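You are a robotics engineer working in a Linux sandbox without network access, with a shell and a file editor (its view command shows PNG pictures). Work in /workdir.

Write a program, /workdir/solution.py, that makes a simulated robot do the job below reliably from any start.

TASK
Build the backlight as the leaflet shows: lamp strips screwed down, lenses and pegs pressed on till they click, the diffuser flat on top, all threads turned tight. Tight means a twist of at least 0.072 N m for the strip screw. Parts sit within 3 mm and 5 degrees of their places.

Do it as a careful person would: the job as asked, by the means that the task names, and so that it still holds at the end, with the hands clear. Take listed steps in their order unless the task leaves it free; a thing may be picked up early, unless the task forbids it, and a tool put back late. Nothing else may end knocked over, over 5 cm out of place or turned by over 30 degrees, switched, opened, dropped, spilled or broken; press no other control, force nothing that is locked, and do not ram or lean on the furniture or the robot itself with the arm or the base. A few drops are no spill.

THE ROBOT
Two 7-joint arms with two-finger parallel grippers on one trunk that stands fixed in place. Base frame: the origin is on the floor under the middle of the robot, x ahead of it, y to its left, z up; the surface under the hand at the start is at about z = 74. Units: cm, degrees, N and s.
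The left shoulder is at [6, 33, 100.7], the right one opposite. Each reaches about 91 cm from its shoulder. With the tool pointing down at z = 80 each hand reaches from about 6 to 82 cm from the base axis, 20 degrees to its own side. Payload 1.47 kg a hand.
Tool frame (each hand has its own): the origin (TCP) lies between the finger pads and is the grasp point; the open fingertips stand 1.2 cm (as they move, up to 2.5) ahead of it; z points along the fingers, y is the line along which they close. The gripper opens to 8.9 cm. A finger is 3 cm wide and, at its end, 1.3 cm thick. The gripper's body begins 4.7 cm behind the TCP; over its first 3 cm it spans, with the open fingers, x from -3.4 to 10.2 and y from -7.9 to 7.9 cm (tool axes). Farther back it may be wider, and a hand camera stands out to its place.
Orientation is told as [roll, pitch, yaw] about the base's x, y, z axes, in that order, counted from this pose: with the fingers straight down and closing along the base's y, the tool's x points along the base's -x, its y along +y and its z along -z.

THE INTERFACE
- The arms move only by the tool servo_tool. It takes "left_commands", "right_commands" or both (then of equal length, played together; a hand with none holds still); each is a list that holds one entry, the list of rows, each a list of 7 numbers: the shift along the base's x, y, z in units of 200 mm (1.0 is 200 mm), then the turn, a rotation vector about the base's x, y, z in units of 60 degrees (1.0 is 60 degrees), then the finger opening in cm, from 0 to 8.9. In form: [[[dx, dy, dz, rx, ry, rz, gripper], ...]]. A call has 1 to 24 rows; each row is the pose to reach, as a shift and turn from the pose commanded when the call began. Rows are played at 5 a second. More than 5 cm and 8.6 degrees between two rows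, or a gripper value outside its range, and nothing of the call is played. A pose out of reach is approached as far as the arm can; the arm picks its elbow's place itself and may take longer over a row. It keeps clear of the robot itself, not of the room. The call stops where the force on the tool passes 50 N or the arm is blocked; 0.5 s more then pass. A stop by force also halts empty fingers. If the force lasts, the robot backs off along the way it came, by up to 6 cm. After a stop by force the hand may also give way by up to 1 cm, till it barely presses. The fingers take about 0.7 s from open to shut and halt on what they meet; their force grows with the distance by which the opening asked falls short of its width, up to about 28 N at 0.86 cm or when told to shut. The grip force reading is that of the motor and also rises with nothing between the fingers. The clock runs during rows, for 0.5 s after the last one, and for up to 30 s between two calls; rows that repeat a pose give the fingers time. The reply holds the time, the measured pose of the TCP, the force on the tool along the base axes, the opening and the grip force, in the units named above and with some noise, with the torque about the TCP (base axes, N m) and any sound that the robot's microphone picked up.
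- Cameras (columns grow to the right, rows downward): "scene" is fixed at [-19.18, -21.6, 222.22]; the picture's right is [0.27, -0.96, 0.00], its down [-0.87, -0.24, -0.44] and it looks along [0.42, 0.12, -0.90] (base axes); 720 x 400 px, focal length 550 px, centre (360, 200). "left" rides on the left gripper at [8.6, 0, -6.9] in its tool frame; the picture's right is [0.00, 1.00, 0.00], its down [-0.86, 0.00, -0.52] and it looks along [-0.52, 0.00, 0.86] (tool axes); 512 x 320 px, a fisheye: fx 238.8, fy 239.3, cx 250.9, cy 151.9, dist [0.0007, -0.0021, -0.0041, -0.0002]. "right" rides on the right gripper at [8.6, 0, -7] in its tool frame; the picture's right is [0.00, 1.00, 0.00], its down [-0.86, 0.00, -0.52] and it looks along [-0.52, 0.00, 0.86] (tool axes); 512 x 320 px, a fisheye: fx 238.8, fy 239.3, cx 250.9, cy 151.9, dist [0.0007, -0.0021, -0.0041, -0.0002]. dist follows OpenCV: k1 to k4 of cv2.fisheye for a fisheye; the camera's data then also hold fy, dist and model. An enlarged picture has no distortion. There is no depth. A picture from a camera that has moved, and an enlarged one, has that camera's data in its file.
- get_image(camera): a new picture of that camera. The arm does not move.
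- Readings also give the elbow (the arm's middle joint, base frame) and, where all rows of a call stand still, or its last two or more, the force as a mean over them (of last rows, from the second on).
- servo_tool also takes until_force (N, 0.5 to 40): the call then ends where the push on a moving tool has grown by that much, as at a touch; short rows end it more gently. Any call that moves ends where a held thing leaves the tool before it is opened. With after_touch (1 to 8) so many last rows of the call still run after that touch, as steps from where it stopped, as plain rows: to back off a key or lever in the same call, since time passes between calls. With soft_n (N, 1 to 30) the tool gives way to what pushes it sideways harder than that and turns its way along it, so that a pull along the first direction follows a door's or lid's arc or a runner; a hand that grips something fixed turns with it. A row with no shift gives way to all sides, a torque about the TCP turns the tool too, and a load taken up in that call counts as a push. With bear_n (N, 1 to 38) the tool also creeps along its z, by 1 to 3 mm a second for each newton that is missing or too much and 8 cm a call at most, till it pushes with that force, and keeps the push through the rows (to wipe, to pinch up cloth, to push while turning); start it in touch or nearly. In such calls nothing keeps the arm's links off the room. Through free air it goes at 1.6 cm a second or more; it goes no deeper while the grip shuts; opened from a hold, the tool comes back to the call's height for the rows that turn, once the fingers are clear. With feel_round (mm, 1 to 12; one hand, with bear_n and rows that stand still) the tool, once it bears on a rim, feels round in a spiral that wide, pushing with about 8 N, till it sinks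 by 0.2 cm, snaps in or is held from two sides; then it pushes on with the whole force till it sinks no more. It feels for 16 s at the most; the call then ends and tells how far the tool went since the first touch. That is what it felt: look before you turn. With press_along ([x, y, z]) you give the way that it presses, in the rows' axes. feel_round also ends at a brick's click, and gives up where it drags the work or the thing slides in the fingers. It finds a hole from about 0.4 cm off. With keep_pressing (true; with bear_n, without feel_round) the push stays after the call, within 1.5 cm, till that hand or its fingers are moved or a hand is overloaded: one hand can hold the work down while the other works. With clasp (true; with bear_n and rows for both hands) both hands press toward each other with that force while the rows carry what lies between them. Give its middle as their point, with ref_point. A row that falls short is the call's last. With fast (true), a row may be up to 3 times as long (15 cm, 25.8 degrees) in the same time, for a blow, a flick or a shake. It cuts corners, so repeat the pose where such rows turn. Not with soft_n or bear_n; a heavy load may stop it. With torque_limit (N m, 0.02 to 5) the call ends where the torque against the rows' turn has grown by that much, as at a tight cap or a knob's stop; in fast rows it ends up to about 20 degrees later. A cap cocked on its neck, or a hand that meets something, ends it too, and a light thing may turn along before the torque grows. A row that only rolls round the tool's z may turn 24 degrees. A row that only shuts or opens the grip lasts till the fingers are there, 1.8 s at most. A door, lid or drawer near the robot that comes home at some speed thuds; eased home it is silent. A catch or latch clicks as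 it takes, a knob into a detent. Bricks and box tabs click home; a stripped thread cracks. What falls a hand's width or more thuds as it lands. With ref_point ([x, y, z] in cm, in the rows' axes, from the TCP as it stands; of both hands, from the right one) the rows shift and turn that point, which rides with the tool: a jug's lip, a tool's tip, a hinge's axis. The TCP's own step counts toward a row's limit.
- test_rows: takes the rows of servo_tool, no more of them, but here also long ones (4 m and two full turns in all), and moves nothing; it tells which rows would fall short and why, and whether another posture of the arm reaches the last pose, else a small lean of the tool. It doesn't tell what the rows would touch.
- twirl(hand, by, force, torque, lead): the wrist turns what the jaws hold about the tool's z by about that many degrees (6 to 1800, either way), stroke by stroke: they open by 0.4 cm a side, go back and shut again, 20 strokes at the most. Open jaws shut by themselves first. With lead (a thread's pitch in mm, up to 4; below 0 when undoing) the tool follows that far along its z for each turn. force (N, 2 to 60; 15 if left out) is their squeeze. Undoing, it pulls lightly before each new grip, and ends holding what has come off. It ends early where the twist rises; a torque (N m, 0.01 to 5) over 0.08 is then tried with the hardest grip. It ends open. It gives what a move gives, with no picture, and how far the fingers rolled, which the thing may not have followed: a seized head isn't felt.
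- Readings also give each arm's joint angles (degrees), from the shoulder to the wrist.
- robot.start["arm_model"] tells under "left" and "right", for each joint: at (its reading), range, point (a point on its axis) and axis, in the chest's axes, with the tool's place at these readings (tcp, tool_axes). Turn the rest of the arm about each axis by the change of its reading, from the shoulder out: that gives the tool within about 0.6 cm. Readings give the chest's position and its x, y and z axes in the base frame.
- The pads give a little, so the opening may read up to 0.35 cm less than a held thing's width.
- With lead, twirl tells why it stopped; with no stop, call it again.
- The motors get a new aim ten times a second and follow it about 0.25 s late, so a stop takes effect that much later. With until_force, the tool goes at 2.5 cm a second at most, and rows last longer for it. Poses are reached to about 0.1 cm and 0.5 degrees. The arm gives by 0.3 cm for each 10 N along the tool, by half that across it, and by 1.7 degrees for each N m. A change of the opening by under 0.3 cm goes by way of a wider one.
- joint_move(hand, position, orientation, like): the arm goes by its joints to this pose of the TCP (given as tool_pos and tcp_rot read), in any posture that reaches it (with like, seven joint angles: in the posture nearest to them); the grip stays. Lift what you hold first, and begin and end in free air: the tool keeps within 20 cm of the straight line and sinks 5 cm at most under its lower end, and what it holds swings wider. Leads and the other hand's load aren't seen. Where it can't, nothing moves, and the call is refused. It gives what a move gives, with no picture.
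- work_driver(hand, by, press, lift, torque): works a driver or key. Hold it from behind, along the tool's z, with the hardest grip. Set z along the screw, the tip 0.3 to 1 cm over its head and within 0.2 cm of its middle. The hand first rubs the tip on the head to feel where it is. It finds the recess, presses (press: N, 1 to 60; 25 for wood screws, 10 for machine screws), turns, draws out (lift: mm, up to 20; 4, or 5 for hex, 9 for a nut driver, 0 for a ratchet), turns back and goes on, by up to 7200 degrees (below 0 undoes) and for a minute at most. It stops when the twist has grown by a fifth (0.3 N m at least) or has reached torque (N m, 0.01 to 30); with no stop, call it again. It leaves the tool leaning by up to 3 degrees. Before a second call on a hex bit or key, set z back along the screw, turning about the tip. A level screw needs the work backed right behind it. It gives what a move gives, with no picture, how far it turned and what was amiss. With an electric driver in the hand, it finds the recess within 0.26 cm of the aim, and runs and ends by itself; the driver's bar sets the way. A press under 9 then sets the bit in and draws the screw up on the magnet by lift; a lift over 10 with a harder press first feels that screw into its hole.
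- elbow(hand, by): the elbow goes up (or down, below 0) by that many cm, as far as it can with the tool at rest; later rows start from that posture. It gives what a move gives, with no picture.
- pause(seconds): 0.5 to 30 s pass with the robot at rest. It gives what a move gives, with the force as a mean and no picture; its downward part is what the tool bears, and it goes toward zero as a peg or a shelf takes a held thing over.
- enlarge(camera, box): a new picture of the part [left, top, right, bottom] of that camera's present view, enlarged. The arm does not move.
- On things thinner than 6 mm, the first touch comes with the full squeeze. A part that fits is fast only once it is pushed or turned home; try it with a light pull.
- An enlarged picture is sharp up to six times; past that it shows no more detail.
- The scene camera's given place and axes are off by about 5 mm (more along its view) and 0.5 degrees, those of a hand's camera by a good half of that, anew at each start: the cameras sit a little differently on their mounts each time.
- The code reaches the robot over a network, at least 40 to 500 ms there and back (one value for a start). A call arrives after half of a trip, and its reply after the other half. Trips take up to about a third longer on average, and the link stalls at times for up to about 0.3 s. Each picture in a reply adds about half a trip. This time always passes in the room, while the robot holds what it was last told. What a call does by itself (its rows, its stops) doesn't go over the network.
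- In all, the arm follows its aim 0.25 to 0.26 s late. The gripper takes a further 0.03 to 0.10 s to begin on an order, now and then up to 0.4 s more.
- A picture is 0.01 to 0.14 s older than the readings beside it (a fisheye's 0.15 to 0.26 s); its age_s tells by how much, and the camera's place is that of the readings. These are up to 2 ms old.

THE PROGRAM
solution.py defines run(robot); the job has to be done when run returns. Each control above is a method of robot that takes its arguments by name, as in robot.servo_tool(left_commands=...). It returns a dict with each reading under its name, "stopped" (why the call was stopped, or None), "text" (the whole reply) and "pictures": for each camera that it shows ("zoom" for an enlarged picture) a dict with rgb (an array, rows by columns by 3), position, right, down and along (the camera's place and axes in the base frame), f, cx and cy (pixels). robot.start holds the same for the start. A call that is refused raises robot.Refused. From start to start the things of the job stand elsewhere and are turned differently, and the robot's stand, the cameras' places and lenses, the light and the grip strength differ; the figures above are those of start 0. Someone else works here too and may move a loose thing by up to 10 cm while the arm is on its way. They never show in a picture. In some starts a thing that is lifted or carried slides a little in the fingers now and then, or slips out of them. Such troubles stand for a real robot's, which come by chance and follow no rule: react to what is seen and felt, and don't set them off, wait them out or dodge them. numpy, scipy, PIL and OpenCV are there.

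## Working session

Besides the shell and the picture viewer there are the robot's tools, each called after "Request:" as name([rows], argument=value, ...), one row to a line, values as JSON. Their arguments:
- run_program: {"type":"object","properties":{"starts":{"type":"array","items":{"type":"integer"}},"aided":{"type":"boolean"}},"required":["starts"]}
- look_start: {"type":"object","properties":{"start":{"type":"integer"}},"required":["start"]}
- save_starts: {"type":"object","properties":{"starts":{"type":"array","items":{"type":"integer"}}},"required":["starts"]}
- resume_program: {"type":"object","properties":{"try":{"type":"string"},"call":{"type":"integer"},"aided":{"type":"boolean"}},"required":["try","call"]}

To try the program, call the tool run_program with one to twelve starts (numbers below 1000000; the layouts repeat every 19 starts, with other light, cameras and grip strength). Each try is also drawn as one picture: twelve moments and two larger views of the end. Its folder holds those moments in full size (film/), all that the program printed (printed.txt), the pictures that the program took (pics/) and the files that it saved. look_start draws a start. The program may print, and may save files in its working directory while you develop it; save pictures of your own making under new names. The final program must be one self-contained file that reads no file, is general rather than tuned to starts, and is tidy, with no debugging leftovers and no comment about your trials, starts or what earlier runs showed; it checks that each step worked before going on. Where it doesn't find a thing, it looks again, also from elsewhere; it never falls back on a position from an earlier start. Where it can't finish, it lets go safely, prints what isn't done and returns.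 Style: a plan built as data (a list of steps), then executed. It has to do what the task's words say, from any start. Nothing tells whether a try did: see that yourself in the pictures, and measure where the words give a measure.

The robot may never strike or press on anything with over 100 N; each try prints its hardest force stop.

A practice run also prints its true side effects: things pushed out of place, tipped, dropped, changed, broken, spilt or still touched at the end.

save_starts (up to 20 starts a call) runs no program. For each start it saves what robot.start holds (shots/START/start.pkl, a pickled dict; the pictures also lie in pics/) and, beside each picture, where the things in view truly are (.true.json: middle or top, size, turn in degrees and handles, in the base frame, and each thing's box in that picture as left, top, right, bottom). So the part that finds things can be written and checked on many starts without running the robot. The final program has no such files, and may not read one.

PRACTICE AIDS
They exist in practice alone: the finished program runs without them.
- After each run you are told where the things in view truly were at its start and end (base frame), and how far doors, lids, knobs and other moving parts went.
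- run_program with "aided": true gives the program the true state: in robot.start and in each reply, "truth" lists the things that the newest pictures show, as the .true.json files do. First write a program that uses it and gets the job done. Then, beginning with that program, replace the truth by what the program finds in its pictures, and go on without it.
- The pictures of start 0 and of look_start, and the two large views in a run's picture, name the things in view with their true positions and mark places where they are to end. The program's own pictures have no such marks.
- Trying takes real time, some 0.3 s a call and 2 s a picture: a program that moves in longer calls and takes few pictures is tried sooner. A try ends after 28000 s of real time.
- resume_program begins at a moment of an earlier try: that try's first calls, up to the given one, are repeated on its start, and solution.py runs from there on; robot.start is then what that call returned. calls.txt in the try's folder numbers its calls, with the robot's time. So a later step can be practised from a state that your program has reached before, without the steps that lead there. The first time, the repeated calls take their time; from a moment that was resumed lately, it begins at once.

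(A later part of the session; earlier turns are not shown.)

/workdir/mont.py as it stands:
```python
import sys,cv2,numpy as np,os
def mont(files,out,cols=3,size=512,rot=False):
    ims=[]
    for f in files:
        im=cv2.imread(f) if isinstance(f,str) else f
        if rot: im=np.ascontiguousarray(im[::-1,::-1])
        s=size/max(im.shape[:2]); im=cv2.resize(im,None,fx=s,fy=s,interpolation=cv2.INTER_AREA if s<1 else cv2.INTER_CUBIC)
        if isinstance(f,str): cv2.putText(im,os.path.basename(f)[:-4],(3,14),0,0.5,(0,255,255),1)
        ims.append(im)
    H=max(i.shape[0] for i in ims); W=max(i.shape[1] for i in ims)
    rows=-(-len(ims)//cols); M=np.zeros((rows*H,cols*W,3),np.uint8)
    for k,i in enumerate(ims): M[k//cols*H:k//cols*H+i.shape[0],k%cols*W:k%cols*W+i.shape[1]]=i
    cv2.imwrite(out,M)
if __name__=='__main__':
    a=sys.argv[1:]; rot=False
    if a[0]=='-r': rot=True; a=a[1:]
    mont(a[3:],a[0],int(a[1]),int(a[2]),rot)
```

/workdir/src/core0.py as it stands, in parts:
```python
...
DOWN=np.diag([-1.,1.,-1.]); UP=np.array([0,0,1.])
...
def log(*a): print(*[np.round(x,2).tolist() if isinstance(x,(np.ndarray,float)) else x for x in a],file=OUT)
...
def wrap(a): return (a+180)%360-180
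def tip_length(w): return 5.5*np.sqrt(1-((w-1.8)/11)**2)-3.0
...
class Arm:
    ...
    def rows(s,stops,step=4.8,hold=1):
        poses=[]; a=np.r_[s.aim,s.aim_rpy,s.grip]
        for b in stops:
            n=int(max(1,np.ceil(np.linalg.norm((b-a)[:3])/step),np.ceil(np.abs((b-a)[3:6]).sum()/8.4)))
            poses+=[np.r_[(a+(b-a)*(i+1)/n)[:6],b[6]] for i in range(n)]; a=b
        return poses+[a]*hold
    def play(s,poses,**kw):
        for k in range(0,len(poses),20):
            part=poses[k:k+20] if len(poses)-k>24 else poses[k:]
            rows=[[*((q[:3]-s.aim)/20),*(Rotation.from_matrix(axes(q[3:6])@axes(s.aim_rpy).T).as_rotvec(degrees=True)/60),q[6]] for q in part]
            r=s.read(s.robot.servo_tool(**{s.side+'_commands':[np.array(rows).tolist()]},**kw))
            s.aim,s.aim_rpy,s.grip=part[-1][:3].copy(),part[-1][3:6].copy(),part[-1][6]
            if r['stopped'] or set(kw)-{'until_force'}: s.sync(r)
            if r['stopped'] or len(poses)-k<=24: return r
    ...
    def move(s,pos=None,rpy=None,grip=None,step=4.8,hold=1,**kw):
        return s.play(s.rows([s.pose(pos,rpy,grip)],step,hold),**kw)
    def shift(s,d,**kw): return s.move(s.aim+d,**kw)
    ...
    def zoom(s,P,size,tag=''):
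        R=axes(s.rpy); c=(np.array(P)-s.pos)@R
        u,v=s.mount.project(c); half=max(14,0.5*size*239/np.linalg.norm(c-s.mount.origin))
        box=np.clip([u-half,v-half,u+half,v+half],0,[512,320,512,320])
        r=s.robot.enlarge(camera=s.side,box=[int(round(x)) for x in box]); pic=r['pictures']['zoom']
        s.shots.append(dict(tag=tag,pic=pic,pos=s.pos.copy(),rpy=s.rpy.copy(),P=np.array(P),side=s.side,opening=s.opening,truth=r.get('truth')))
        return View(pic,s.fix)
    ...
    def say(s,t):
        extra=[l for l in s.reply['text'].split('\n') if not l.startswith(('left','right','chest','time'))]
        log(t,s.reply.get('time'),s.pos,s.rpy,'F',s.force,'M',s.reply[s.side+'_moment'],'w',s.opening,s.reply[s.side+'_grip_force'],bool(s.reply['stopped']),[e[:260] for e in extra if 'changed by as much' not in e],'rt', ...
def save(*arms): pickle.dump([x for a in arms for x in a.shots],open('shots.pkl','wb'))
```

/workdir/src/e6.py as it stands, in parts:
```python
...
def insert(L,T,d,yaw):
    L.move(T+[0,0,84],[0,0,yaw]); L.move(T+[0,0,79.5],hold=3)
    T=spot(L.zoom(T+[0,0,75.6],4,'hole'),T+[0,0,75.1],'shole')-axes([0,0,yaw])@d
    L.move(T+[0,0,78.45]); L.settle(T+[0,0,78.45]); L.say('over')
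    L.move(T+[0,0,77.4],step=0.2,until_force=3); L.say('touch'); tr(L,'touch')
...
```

View /workdir/tmp/a.png

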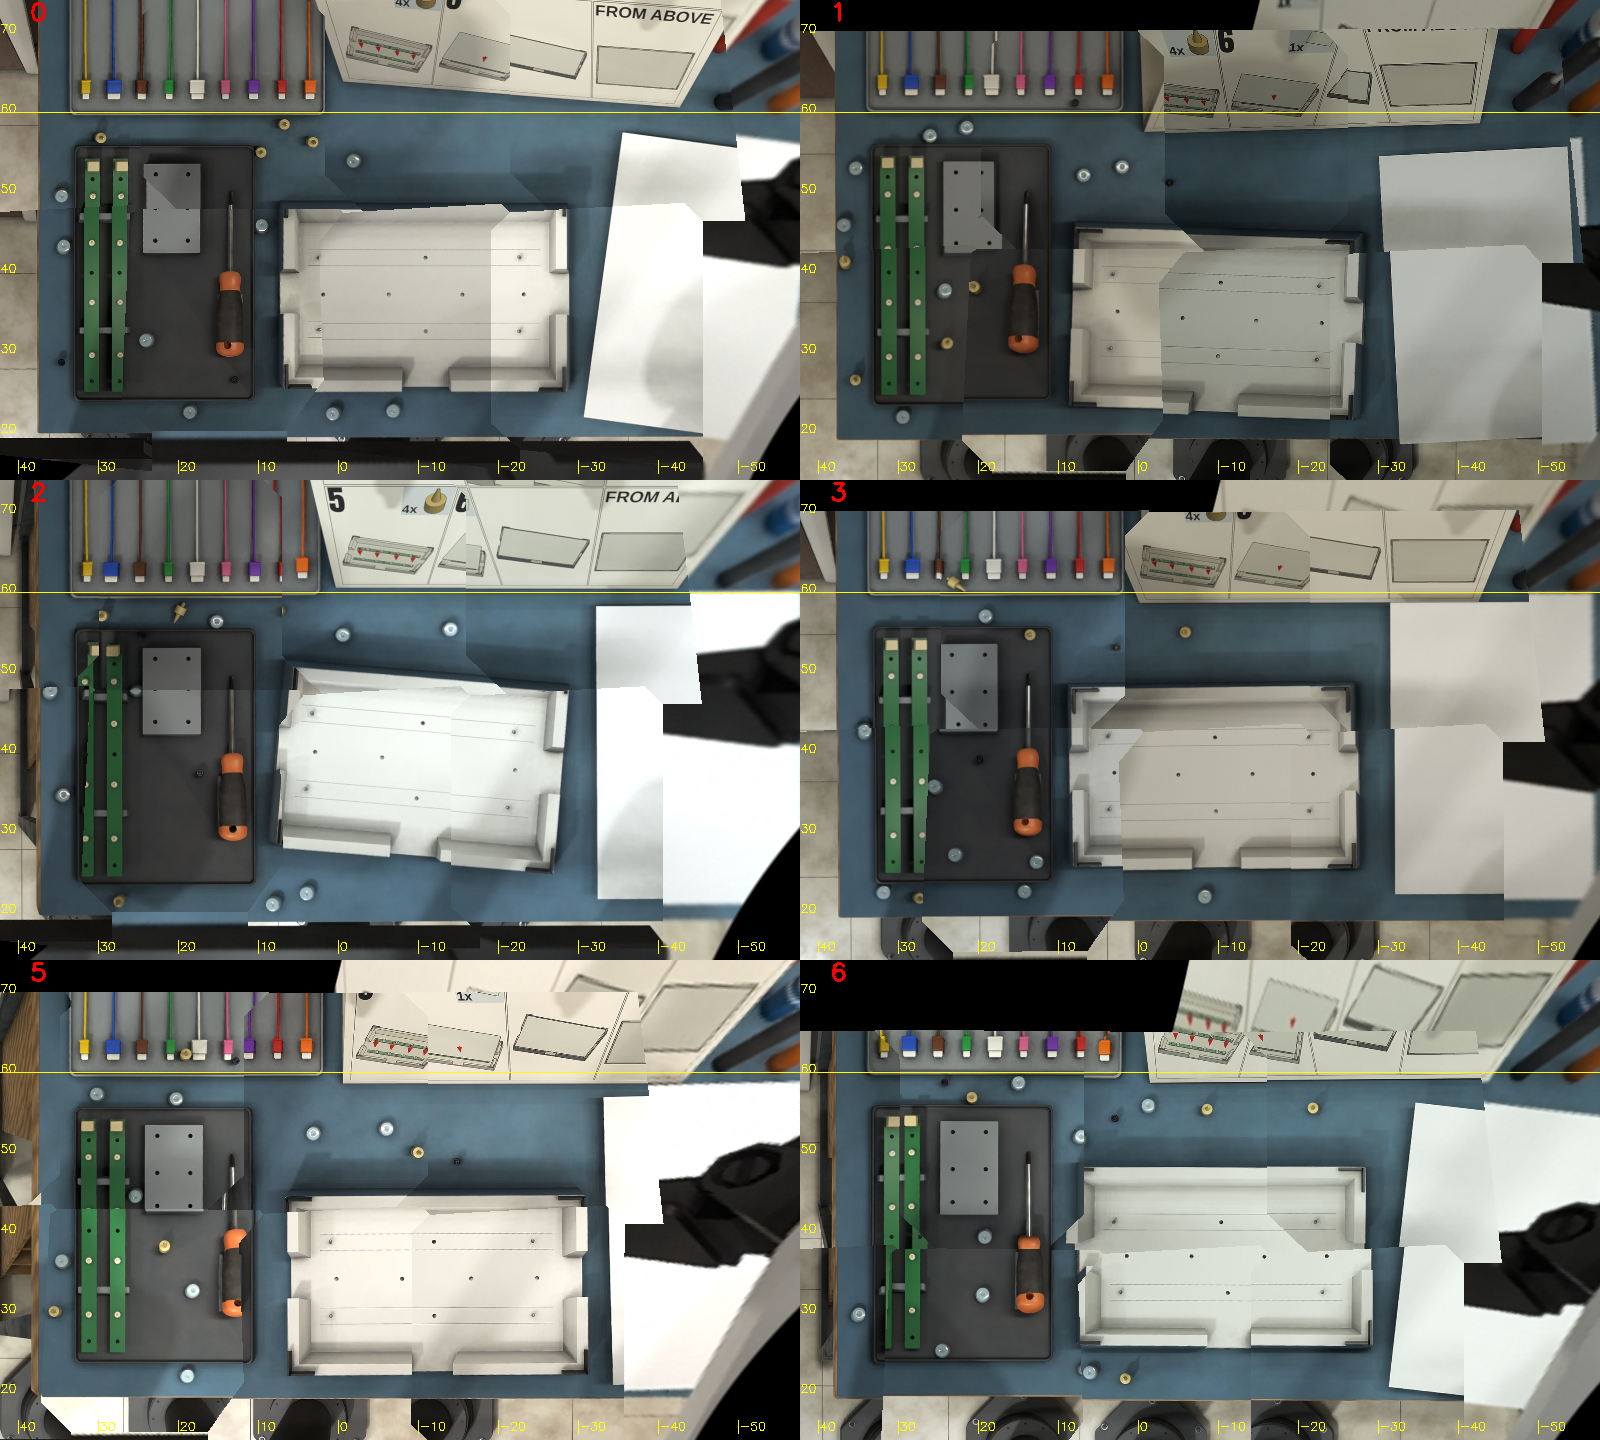

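```bash
cd /workdir && cat > src/e7.py <<'EOF'
def heading(h): return np.array([np.cos(np.radians(h)),np.sin(np.radians(h)),0])
def padpose(arm,P,head,th,w,depth=2.3,psi=35,near=None):
    a=heading(head); b=np.cross(UP,a); th,psi=np.radians([th,psi])
    at=a*np.cos(th)-UP*np.sin(th); n=a*np.sin(th)+UP*np.cos(th); z=at*np.cos(psi)+b*np.sin(psi)
    R=np.c_[np.cross(n,z),n,z]; rpy=Rotation.from_matrix(R@DOWN).as_euler('xyz',degrees=True)
    near=head-420; rpy[2]=near+wrap(rpy[2]-near)
    return np.r_[P+n*w/2+z*(depth-tip_length(w)),rpy,w]
def run(robot):
    L,R=Arm(robot,'left'),Arm(robot,'right')
    T={t['name']:t for t in robot.start['truth']}
    D=np.array(T['diffuser plate']['centre']); D[2]=77; h=wrap(T['diffuser plate']['yaw']+180); C=np.array(T['backlight pan']['centre']); C[2]=77.2; g=T['backlight pan']['yaw']+180
    def snap(tag):
        r=robot.get_image(camera='left'); log('   ',tag,[(t['centre'],t['yaw'],t['tilt'],t['foot_top_z']) for t in r['truth'] if 'diff' in t['name']],R.joints)
    L.move([40,15,105],[0,0,-180]); L.move([45,min(12,D[1]+55),105],[45,0,-270+0]) if False else L.move([45,D[1]+50,100],[0,-25,-270+360-360]) if False else None
    L.move([42,D[1]+52,102],[0,-15,-90])
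    off=5.5
    P=D-heading(h)*17.45-heading(h+90)*off
    R.move([40,-50,100],[0,0,-200]); R.say('turn')
    pre=padpose(R,P-heading(h)*3.5+UP*8,h,35,8.9)
    R.play(R.rows([np.r_[35,-58,100,0,0,-370,8.9],pre])); R.say('pre'); snap('pre')
    R.play(R.rows([padpose(R,P-heading(h)*3.5-UP*0.0,h,30,8.9),padpose(R,P-UP*0.3,h,30,8.9)],2),until_force=6); R.say('under'); snap('under')
    def lift(phi): return P+heading(h)*31*(1-np.cos(np.radians(phi)))+UP*31*np.sin(np.radians(phi))
    R.play(R.rows([padpose(R,lift(f),h,30-f/5,8.9) for f in(1,3,6,10,15,20,25)],1.5)); R.say('lifted'); snap('lifted')
    R.play([padpose(R,lift(25),h,25,w) for w in(8,7,6,5,4,3,2,1,0.3,0,0,0)]); R.say('shut'); snap('shut')
    R.zoom(R.pos,10,'held')
    Q=C-heading(g)*17.45-heading(g+90)*off
    def carry(f,z):
        hh=h+(g-h)*f; c=D+(C-D)*f
        return padpose(R,c-heading(hh)*(17.45*np.cos(np.radians(25)))-heading(hh+90)*off+UP*z,hh,25,0)
    R.play(R.rows([padpose(R,lift(25)+UP*7,h,25,0)],2)); R.say('up'); snap('up')
    R.play(R.rows([carry(f,20) for f in np.linspace(0,1,10)],2.5)); R.say('carried'); snap('carried')
    def down(phi,back=0): return Q+heading(g)*(34.9*(1-np.cos(np.radians(phi)))-back)+UP*34.9*np.sin(np.radians(phi))
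    R.play(R.rows([padpose(R,down(25,0.5)+UP*3,g,25,0)],2)); R.say('over'); snap('over')
    R.play(R.rows([padpose(R,down(25,0.5)-UP*0,g,25,0)],1),until_force=4); R.say('set'); snap('set')
    R.play([padpose(R,down(25,0.5),g,25,w) for w in(0.5,1,2,3,4,5,6,7,8,8.9)]); R.say('open'); snap('open')
    R.play(R.rows([padpose(R,down(f,0.5),g,25+(25-f)*1.1,8.9) for f in(22,19,16,13,10,7,5)],1.5)); R.say('low'); snap('low')
    R.play(R.rows([padpose(R,down(5,0.5)-UP*k*0.6-heading(g)*k*0.85,g,50,8.9) for k in(1,2,3)],0.5),until_force=5); R.say('out'); snap('out')
    R.shift(-heading(g)*2+UP*1); R.shift([0,0,10]); snap('end')
    save(L,R)
EOF
cat src/core0.py src/e7.py > solution.py
```

```text
(no output)
```

Request:
run_program(starts=[0,11], aided=true)

```text
start 0: the program ran to its end; ended at 57 s after 31 calls; force stops 0; side effects: none; picture: runs/015_start0/film.png
truly, at the start (base frame, cm): backlight pan middle [37.3, -11.0, 76.0], turned -90.0 degrees; diffuser plate middle [38.9, -43.9, 77.1], turned 172.0 degrees; lamp strip middle [39.8, 30.7, 76.1], turned 0.0 degrees; lamp strip middle [39.8, 27.3, 76.1], turned 0.0 degrees; strip screw middle [28.8, 34.3, 74.5], turned -133.0 degrees; strip screw middle [26.6, 12.7, 74.9], turned 28.0 degrees; lamp lens middle [49.5, 34.4, 74.4], turned 59.0 degrees; lamp lens middle [23.0, -7.0, 74.4], turned -157.0 degrees; lamp lens middle [43.4, 34.0, 74.4], turned -55.0 degrees; lamp lens middle [45.9, 9.3, 74.4], turned -82.0 degrees; lamp lens middle [31.5, 23.8, 74.8], turned 164.0 degrees; lamp lens middle [22.7, 0.4, 74.4], turned 117.0 degrees; lamp lens middle [22.4, 18.4, 74.4], turned -49.0 degrees; lamp lens middle [54.0, -2.3, 74.4], turned 121.0 degrees; support peg middle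 [58.5, 6.6, 75.4], turned -50.0 degrees; support peg middle [56.8, 29.6, 75.4], turned 64.0 degrees
truly, at the end (base frame, cm): backlight pan middle [37.3, -10.9, 76.0], turned -90.0 degrees; diffuser plate middle [37.3, -10.8, 77.3], turned -90.0 degrees; lamp strip middle [39.8, 30.7, 76.1], turned 0.0 degrees; lamp strip middle [39.8, 27.3, 76.1], turned 0.0 degrees; strip screw middle [26.6, 12.7, 74.9], turned 28.0 degrees; lamp lens middle [23.0, -7.0, 74.4], turned -157.0 degrees; lamp lens middle [45.9, 9.3, 74.4], turned -82.0 degrees; lamp lens middle [31.5, 23.8, 74.8], turned 164.0 degrees; lamp lens middle [22.7, 0.4, 74.4], turned 117.0 degrees; lamp lens middle [22.4, 18.4, 74.4], turned -49.0 degrees; lamp lens middle [54.0, -2.3, 74.4], turned 121.0 degrees; support peg middle [58.5, 6.6, 75.4], turned -50.0 degrees; support peg middle [56.8, 29.6, 75.4], turned 64.0 degrees; support peg middle [55.0, 9.5, 75.4], turned 15.0 degrees; support peg middle [56.3, 3.1, 75.4], turned -100.0 degrees; diffuser rest middle [38.9, -43.9, 75.5], turned -98.0 degrees

start 11: the program ran to its end; ended at 57 s after 31 calls; force stops 0; side effects: none; picture: runs/015_start11/film.png
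truly, at the start (base frame, cm): backlight pan middle [42.3, -26.0, 76.0], turned -90.0 degrees; diffuser plate middle [43.9, -58.7, 77.1], turned -175.0 degrees; lamp strip middle [44.8, 15.7, 76.1], turned 0.0 degrees; lamp strip middle [44.8, 12.3, 76.1], turned 0.0 degrees; strip screw middle [29.0, 0.2, 75.3], turned 65.0 degrees; lamp lens middle [58.9, -9.3, 74.4], turned 130.0 degrees; lamp lens middle [35.6, 20.1, 74.4], turned -150.0 degrees; lamp lens middle [62.5, 12.3, 74.4], turned 0.0 degrees; lamp lens middle [49.6, 20.4, 74.4], turned -8.0 degrees; lamp lens middle [62.0, -5.0, 74.4], turned -39.0 degrees; lamp lens middle [28.1, -13.3, 74.4], turned 103.0 degrees; lamp lens middle [31.8, 6.1, 74.8], turned -123.0 degrees; lamp lens middle [46.0, 3.5, 74.8], turned -50.0 degrees; support peg middle [28.1, -18.4, 75.4], turned 25.0 degrees; support peg middle [57.8, -1.0, 75.8], turned -50.0 degrees; support peg middle [65.0, 1.8, 75.7], turned 24.0 degrees
truly, at the end (base frame, cm): backlight pan middle [42.0, -24.9, 76.0], turned -91.0 degrees; diffuser plate middle [42.0, -24.8, 77.3], turned -91.0 degrees; lamp strip middle [44.8, 15.7, 76.1], turned 0.0 degrees; lamp strip middle [44.8, 12.3, 76.1], turned 0.0 degrees; strip screw middle [29.0, 0.2, 75.3], turned 65.0 degrees; strip screw middle [61.5, 4.5, 74.5], turned -137.0 degrees; lamp lens middle [58.9, -9.3, 74.4], turned 130.0 degrees; lamp lens middle [62.5, 12.3, 74.4], turned 0.0 degrees; lamp lens middle [62.0, -5.0, 74.4], turned -39.0 degrees; lamp lens middle [28.1, -13.3, 74.4], turned 103.0 degrees; lamp lens middle [31.8, 6.1, 74.8], turned -123.0 degrees; lamp lens middle [46.0, 3.5, 74.8], turned -50.0 degrees; support peg middle [28.1, -18.4, 75.4], turned 25.0 degrees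; support peg middle [57.8, -1.0, 75.8], turned -50.0 degrees; support peg middle [65.0, 1.8, 75.7], turned 24.0 degrees; diffuser rest middle [43.9, -58.7, 75.5], turned -85.0 degrees
```

```bash
cd /workdir && for d in $(ls -dt runs/*/ | head -2); do echo $d; cut -c1-420 $d/out.txt; tail -5 $d/printed.txt; done
```

```text
runs/015_start0/
turn 14.8 [39.94, -50.05, 100.0] [0.1, 0.2, -200.0] F [0.3, 0.0, -0.8] M [0.02, -0.02, 0.02] w 8.87 0.1 False [] rt 20.57
pre 23.9 [20.75, -46.16, 88.11] [60.1, 19.4, -428.4] F [-0.4, 0.0, -0.1] M [-0.01, 0.01, -0.02] w 8.87 0.0 False [] rt 31.9
    pre [([38.9, -43.9, 77.1], 172.0, 0, [77.0, 77.2])] [-71.7, -22.1, -26.9, 166.9, 37.2, 79.5, 143.4]
under 29.4 [23.85, -46.65, 79.98] [64.9, 16.5, -426.6] F [1.4, -0.1, -0.7] M [0.02, 0.01, 0.02] w 8.87 0.2 False [] rt 39.01
    under [([38.9, -43.9, 77.1], 172.0, 0, [77.0, 77.2])] [-63.3, 7.8, -24.9, 162.3, 58.6, 74.1, 116.2]
lifted 32.7 [26.45, -47.14, 93.71] [69.0, 14.1, -425.5] F [-0.1, 0.5, -0.6] M [-0.03, 0.0, -0.02] w 8.87 0.3 False [] rt 44.39
    lifted [([40.9, -44.3, 81.9], 172.0, 27, [74.0, 89.8])] [-65.1, -26.2, -24.1, 165.0, 50.0, 83.5, 144.2]
shut 35.9 [23.64, -47.33, 90.14] [69.0, 14.1, -425.7] F [-0.7, -0.8, -0.1] M [-0.03, 0.09, 0.02] w 0.19 24.5 False [] rt 50.99
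    shut [([41.3, -44.1, 81.8], 172.0, 26, [74.0, 89.6])] [-66.9, -17.6, -29.0, 164.6, 46.1, 83.1, 135.0]
up 37.9 [23.59, -47.35, 97.19] [68.7, 14.1, -425.8] F [-0.2, -0.3, -2.7] M [-0.07, 0.27, 0.0] w 0.27 24.8 False [] rt 56.92
    up [([40.9, -44.2, 88.1], 172.0, 29, [79.4, 96.7])] [-70.3, -32.9, -26.2, 162.7, 43.0, 90.6, 150.2]
carried 42.9 [42.97, -26.88, 97.23] [69.0, 13.9, -327.8] F [0.0, -0.7, -2.1] M [-0.3, -0.11, -0.02] w 0.27 25.1 False [] rt 66.68
    carried [([37.4, -10.2, 88.1], -90.0, 29, [79.5, 96.8])] [-21.6, 22.4, 7.0, 104.1, 36.7, 112.2, 138.4]
over 44.2 [42.79, -25.76, 95.06] [69.1, 13.9, -327.6] F [0.6, -0.3, -2.2] M [-0.27, -0.13, -0.14] w 0.27 25.2 False [] rt 70.98
    over [([37.2, -9.1, 86.0], -90.0, 28, [77.4, 94.6])] [-20.5, 23.7, 7.3, 106.0, 36.8, 109.1, 137.2]
set 45.8 [42.82, -25.91, 94.26] [69.2, 14.0, -327.5] F [-0.6, 0.1, -1.7] M [-0.28, -0.11, -0.03] w 0.27 25.2 True [] rt 75.15
    set [([37.2, -9.0, 85.5], -90.0, 27, [77.2, 93.8])] [-20.3, 24.7, 7.1, 106.0, 36.5, 108.5, 136.6]
open 48.6 [42.17, -22.86, 95.46] [69.0, 14.0, -327.7] F [0.4, -1.6, -0.4] M [0.0, 0.01, 0.05] w 8.87 0.6 False [] rt 80.76
    open [([37.2, -9.3, 84.5], -90.0, 24, [77.2, 91.8])] [-18.2, 21.1, 8.1, 109.4, 39.3, 106.7, 138.7]
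low 52.2 [42.21, -24.81, 82.42] [48.8, 24.8, -334.3] F [-0.9, -0.8, -1.5] M [0.04, 0.01, 0.0] w 8.87 0.1 False [] rt 87.31
    low [([37.2, -10.8, 78.4], -90.0, 4, [77.2, 79.7])] [-10.4, 27.0, 4.8, 114.0, 28.1, 85.3, 145.9]
out 54.6 [42.26, -26.43, 81.2] [45.3, 26.0, -336.2] F [-0.7, -1.1, 4.1] M [-0.09, -0.02, -0.01] w 8.87 0.1 True [] rt 92.48
    out [([37.3, -10.8, 77.3], -90.0, 0, [77.2, 77.4])] [-10.0, 27.4, 3.5, 114.4, 26.0, 83.3, 147.0]
    end [([37.3, -10.8, 77.3], -90.0, 0, [77.2, 77.4])] [-11.5, 16.4, 1.8, 110.3, 24.9, 98.3, 150.9]
runs/015_start11/
turn 14.8 [40.01, -50.04, 100.04] [-0.2, 0.2, -200.0] F [-0.3, -1.1, 0.1] M [-0.01, 0.03, -0.03] w 8.86 0.0 False [] rt 20.96
pre 23.4 [26.62, -65.14, 88.14] [60.3, 19.0, -415.1] F [-0.2, -0.4, 0.2] M [0.0, -0.02, 0.02] w 8.86 0.1 False [] rt 32.0
    pre [([43.9, -58.7, 77.1], -175.0, 0, [77.0, 77.2])] [-47.9, 25.2, -39.5, 118.1, 52.3, 100.3, 134.4]
under 28.8 [30.02, -64.75, 80.22] [64.5, 16.6, -414.0] F [0.1, -0.2, 0.0] M [-0.02, -0.03, 0.02] w 8.86 0.0 False [] rt 39.48
    under [([43.9, -58.7, 77.1], -175.0, 0, [77.0, 77.2])] [-50.4, 37.7, -32.8, 116.5, 61.5, 97.3, 125.0]
lifted 32.1 [32.55, -64.75, 93.75] [68.9, 14.2, -412.7] F [-0.3, -0.1, -0.7] M [0.02, 0.01, 0.03] w 8.86 0.3 False [] rt 46.0
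    lifted [([46.1, -58.6, 81.9], -175.0, 27, [74.0, 89.8])] [-47.6, 21.2, -35.3, 116.8, 59.6, 104.3, 137.1]
shut 35.2 [29.89, -65.56, 90.14] [69.0, 13.9, -412.7] F [0.1, -0.5, 0.3] M [0.02, 0.06, 0.04] w 0.21 24.7 False [] rt 53.11
    shut [([46.7, -58.3, 81.7], -175.0, 26, [74.0, 89.5])] [-50.9, 27.0, -35.5, 115.9, 58.7, 105.3, 130.8]
up 37.0 [29.79, -65.42, 97.08] [68.9, 14.1, -412.7] F [0.1, 0.7, -1.1] M [-0.15, 0.27, 0.02] w 0.26 25.5 False [] rt 58.92
    up [([45.8, -58.3, 87.1], -175.0, 31, [77.7, 96.6])] [-49.5, 18.2, -37.4, 115.0, 56.3, 108.4, 139.0]
carried 42.0 [47.95, -42.05, 97.23] [69.0, 13.7, -327.7] F [-0.4, -1.3, -1.4] M [-0.31, -0.16, -0.08] w 0.31 25.1 False [] rt 68.44
    carried [([42.6, -25.6, 87.0], -91.0, 32, [77.2, 96.8])] [-22.7, 44.4, -9.1, 68.3, 33.7, 132.9, 131.2]
over 43.3 [48.03, -40.77, 94.93] [69.2, 13.7, -327.2] F [0.1, -1.9, 0.5] M [-0.16, -0.06, 0.18] w 0.22 25.0 False [] rt 72.15
    over [([42.5, -23.7, 85.8], -91.0, 28, [77.2, 94.5])] [-21.2, 44.7, -9.0, 71.6, 33.4, 129.5, 129.9]
set 45.1 [47.96, -40.63, 93.2] [69.3, 13.4, -327.4] F [-0.2, -0.2, -0.5] M [0.03, -0.16, 0.2] w 0.19 24.7 True [] rt 76.4
    set [([42.4, -23.1, 85.1], -91.0, 25, [77.5, 92.6])] [-20.9, 45.5, -9.1, 73.1, 33.1, 127.5, 128.4]
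open 47.8 [47.01, -38.1, 95.57] [68.7, 14.7, -327.8] F [-0.1, -0.7, -0.6] M [-0.01, -0.09, 0.01] w 8.9 0.1 False [] rt 81.86
    open [([42.4, -23.3, 84.5], -91.0, 23, [77.2, 91.7])] [-18.3, 39.2, -9.5, 79.7, 34.1, 126.2, 131.2]
low 51.3 [47.09, -40.19, 82.59] [48.4, 25.2, -334.9] F [-1.1, 0.0, -0.4] M [-0.01, -0.01, -0.03] w 8.9 0.0 False [] rt 88.76
    low [([42.0, -24.8, 77.3], -91.0, 0, [77.2, 77.4])] [-10.1, 41.7, -14.4, 89.1, 25.0, 102.5, 134.3]
out 54.0 [47.07, -42.55, 80.56] [45.3, 26.4, -336.3] F [-0.6, 0.0, 0.0] M [0.0, 0.0, 0.02] w 8.9 0.0 False [] rt 93.18
    out [([42.0, -24.8, 77.3], -91.0, 0, [77.2, 77.4])] [-10.5, 44.0, -15.6, 88.1, 23.1, 100.1, 133.8]
    end [([42.0, -24.8, 77.3], -91.0, 0, [77.2, 77.4])] [-12.0, 37.1, -17.4, 80.4, 21.2, 114.3, 136.3]
```

View /workdir/runs/015_start0/film.png

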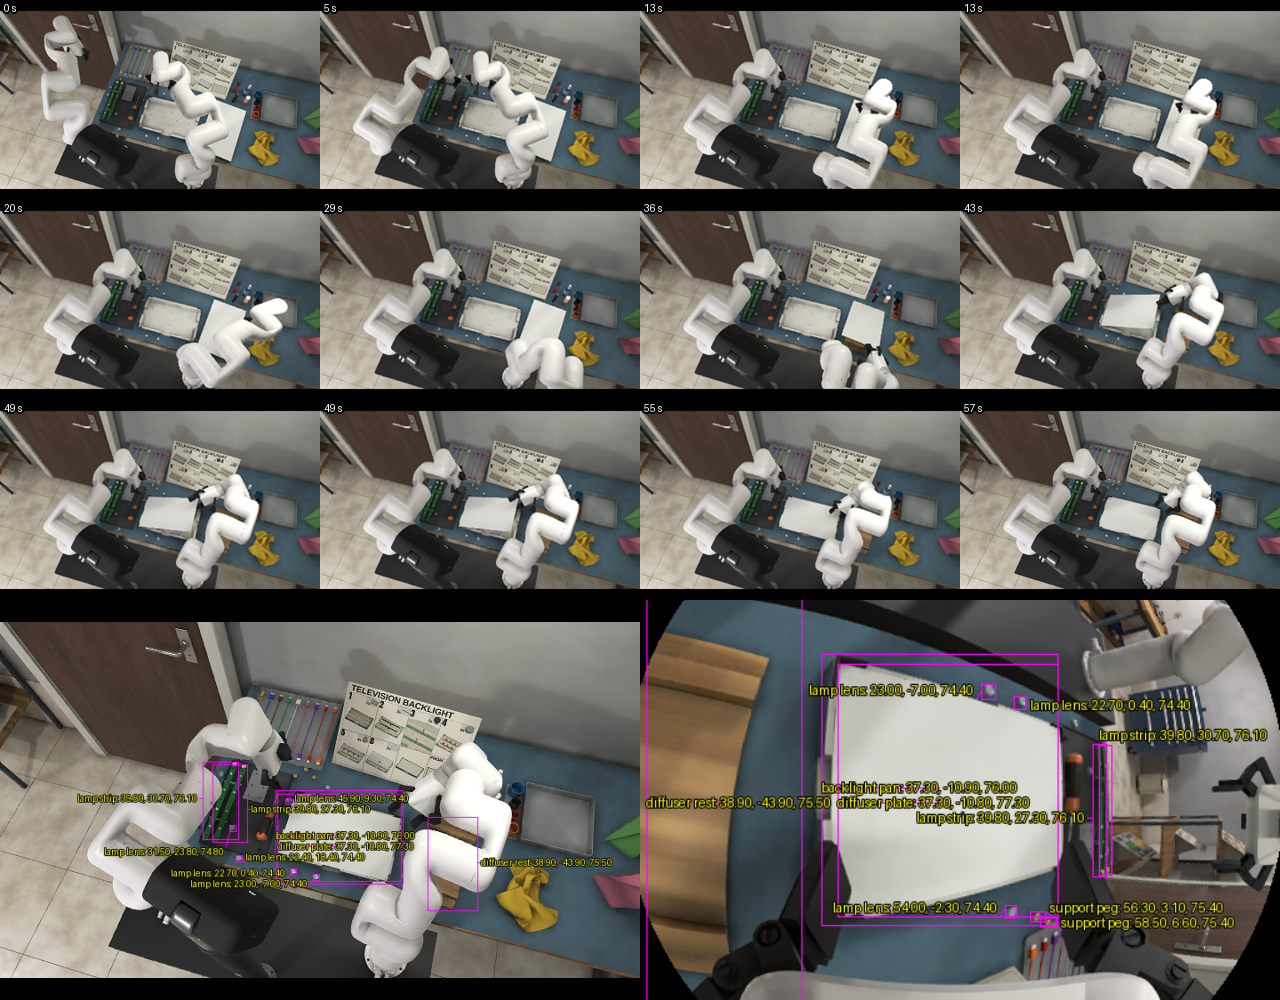

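```bash
cd /workdir && python3 mont.py tmp/a.png 3 512 $(ls runs/015_start0/pics/*_left.png | tail -11) $(ls runs/015_start0/pics/*zoom.png)
```

```text
(no output)
```

View /workdir/tmp/a.png

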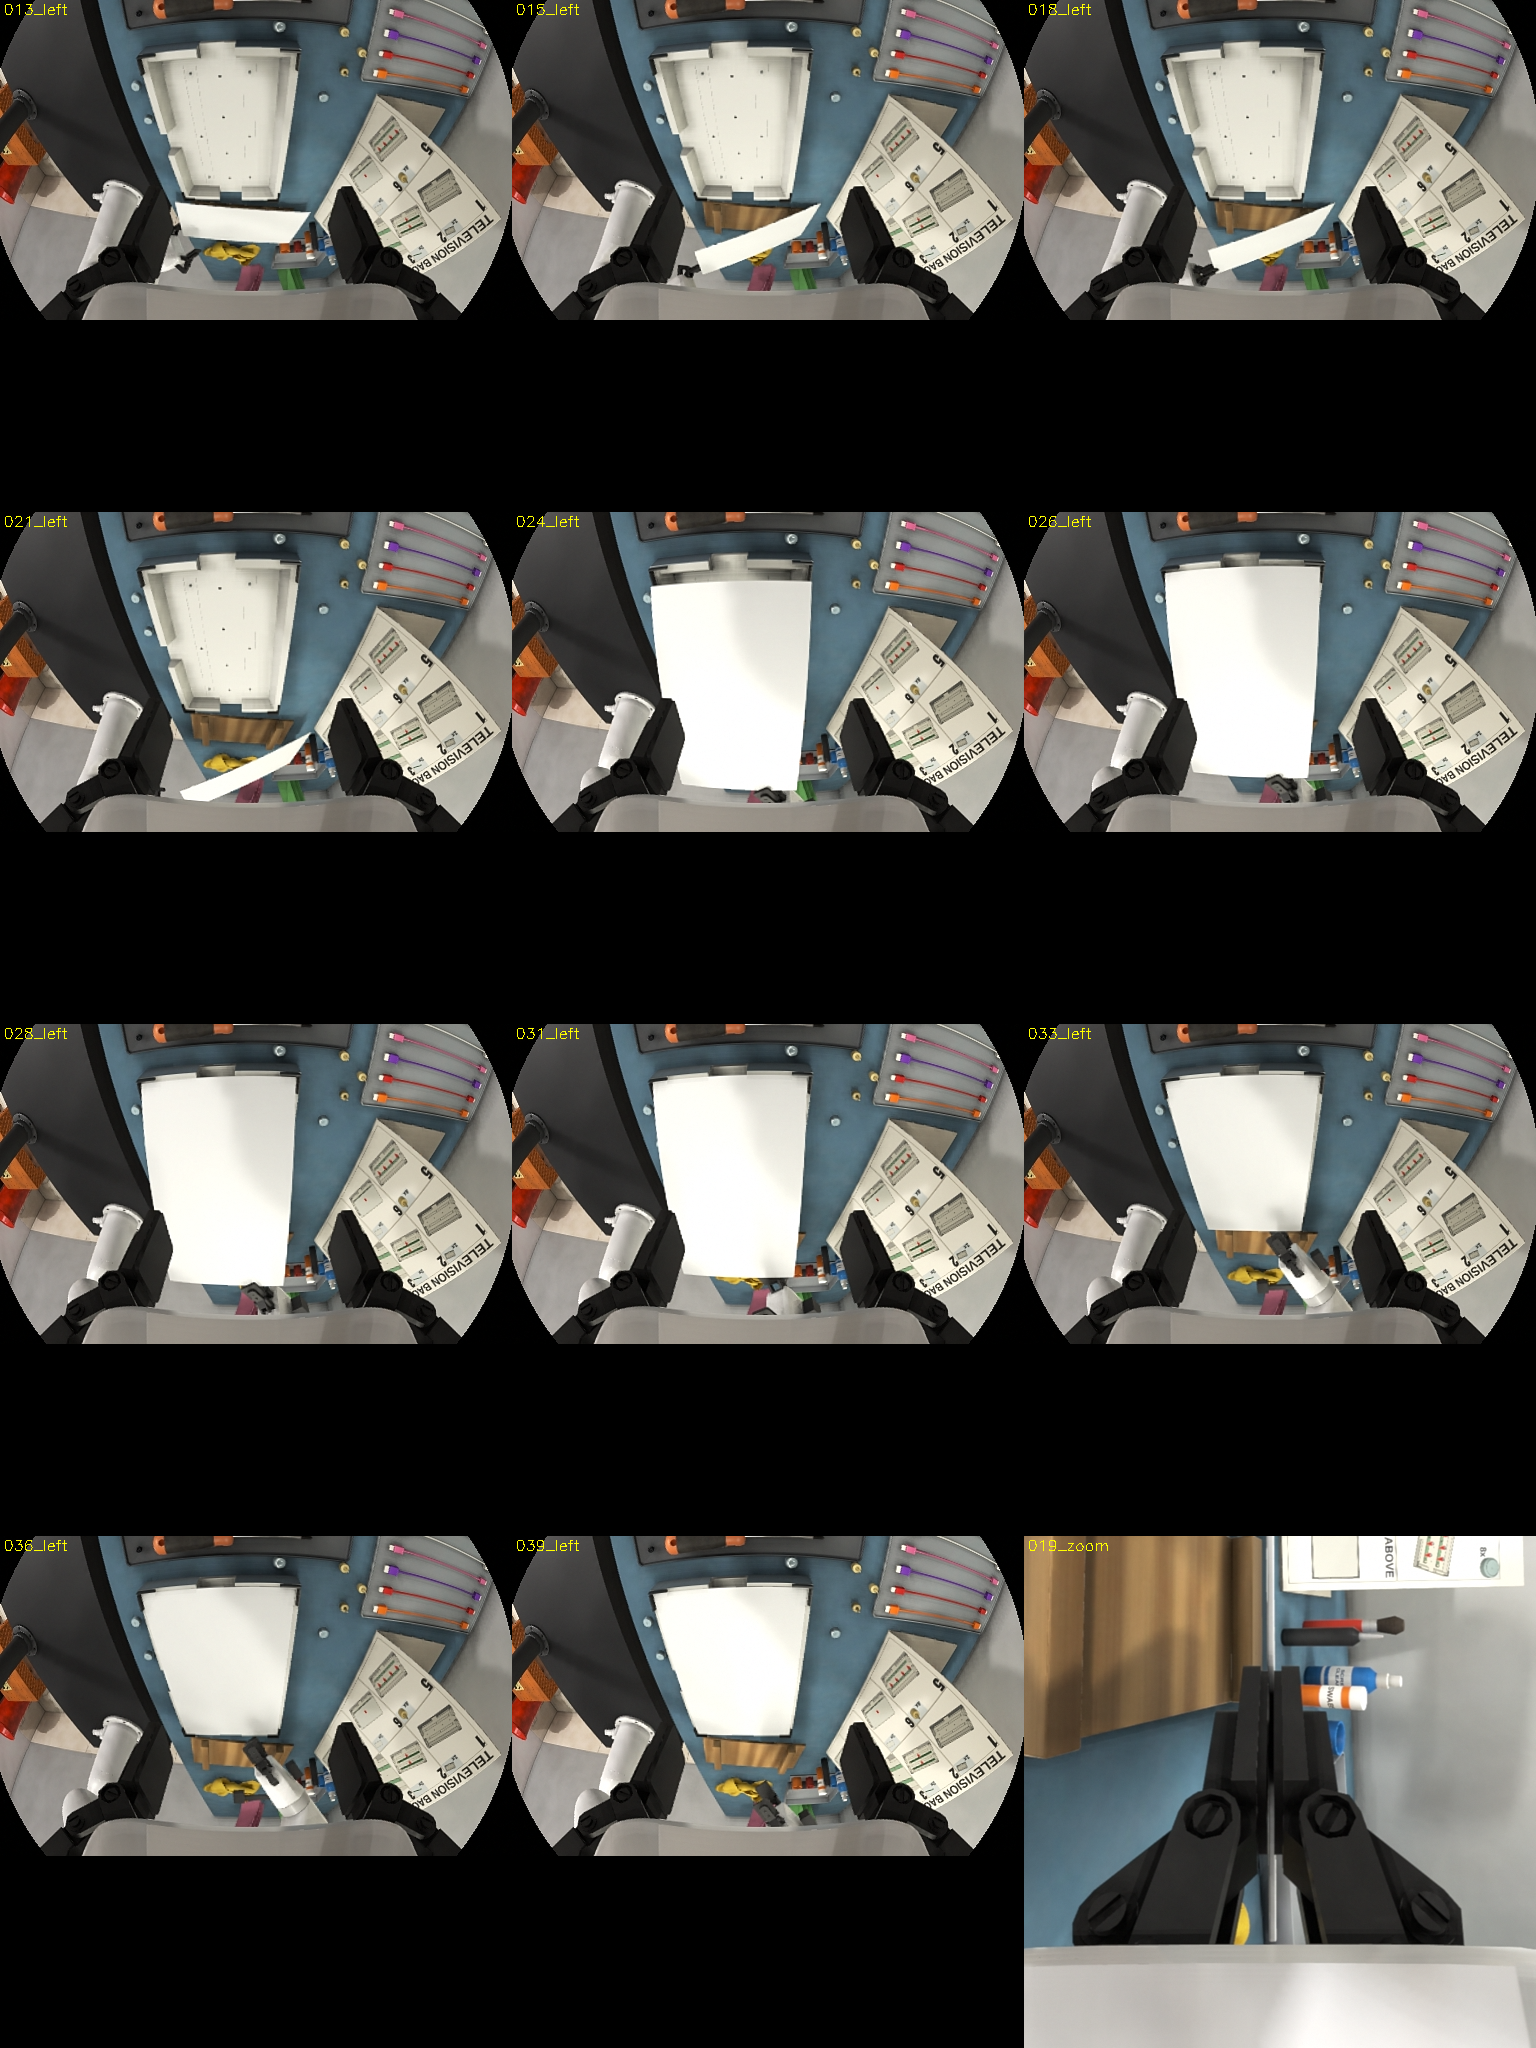

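```bash
cd /workdir
cat > tmp/m3.py <<'EOF'
import sys; sys.path.insert(0,'/workdir')
from vlib import *; from mont import mont
fixes=dict(left=np.array([-0.023,0.038,0.5,-0.023,-0.036,0.047]),right=np.array([-0.214,-0.38,0.18,0.09,-0.093,0.499]))
L=pickle.load(open('runs/007_start4/log.pkl','rb'))
print([(i,l.get('h'),l.get('tag')) for i,l in enumerate(L)])
ims=[l['pic']['rgb'][...,::-1].copy() for l in L if 'pic' in l]
for i,im in enumerate(ims): cv2.putText(im,str(i),(5,30),0,1,(0,255,255),2)
mont(ims,'tmp/a.png',6,260)
EOF
python3 tmp/m3.py
```

```text
[(0, 'right', 'panR'), (1, 'right', 'panR'), (2, 'right', 'panF'), (3, 'right', 'panF'), (4, 'right', 'dif'), (5, 'left', 'strip'), (6, 'left', 'strip'), (7, 'left', 'strip'), (8, 'left', 'block'), (9, 'left', 'block'), (10, 'right', 'fing'), (11, 'right', 'fing'), (12, 'right', 'fing'), (13, 'right', 'fing')]
```

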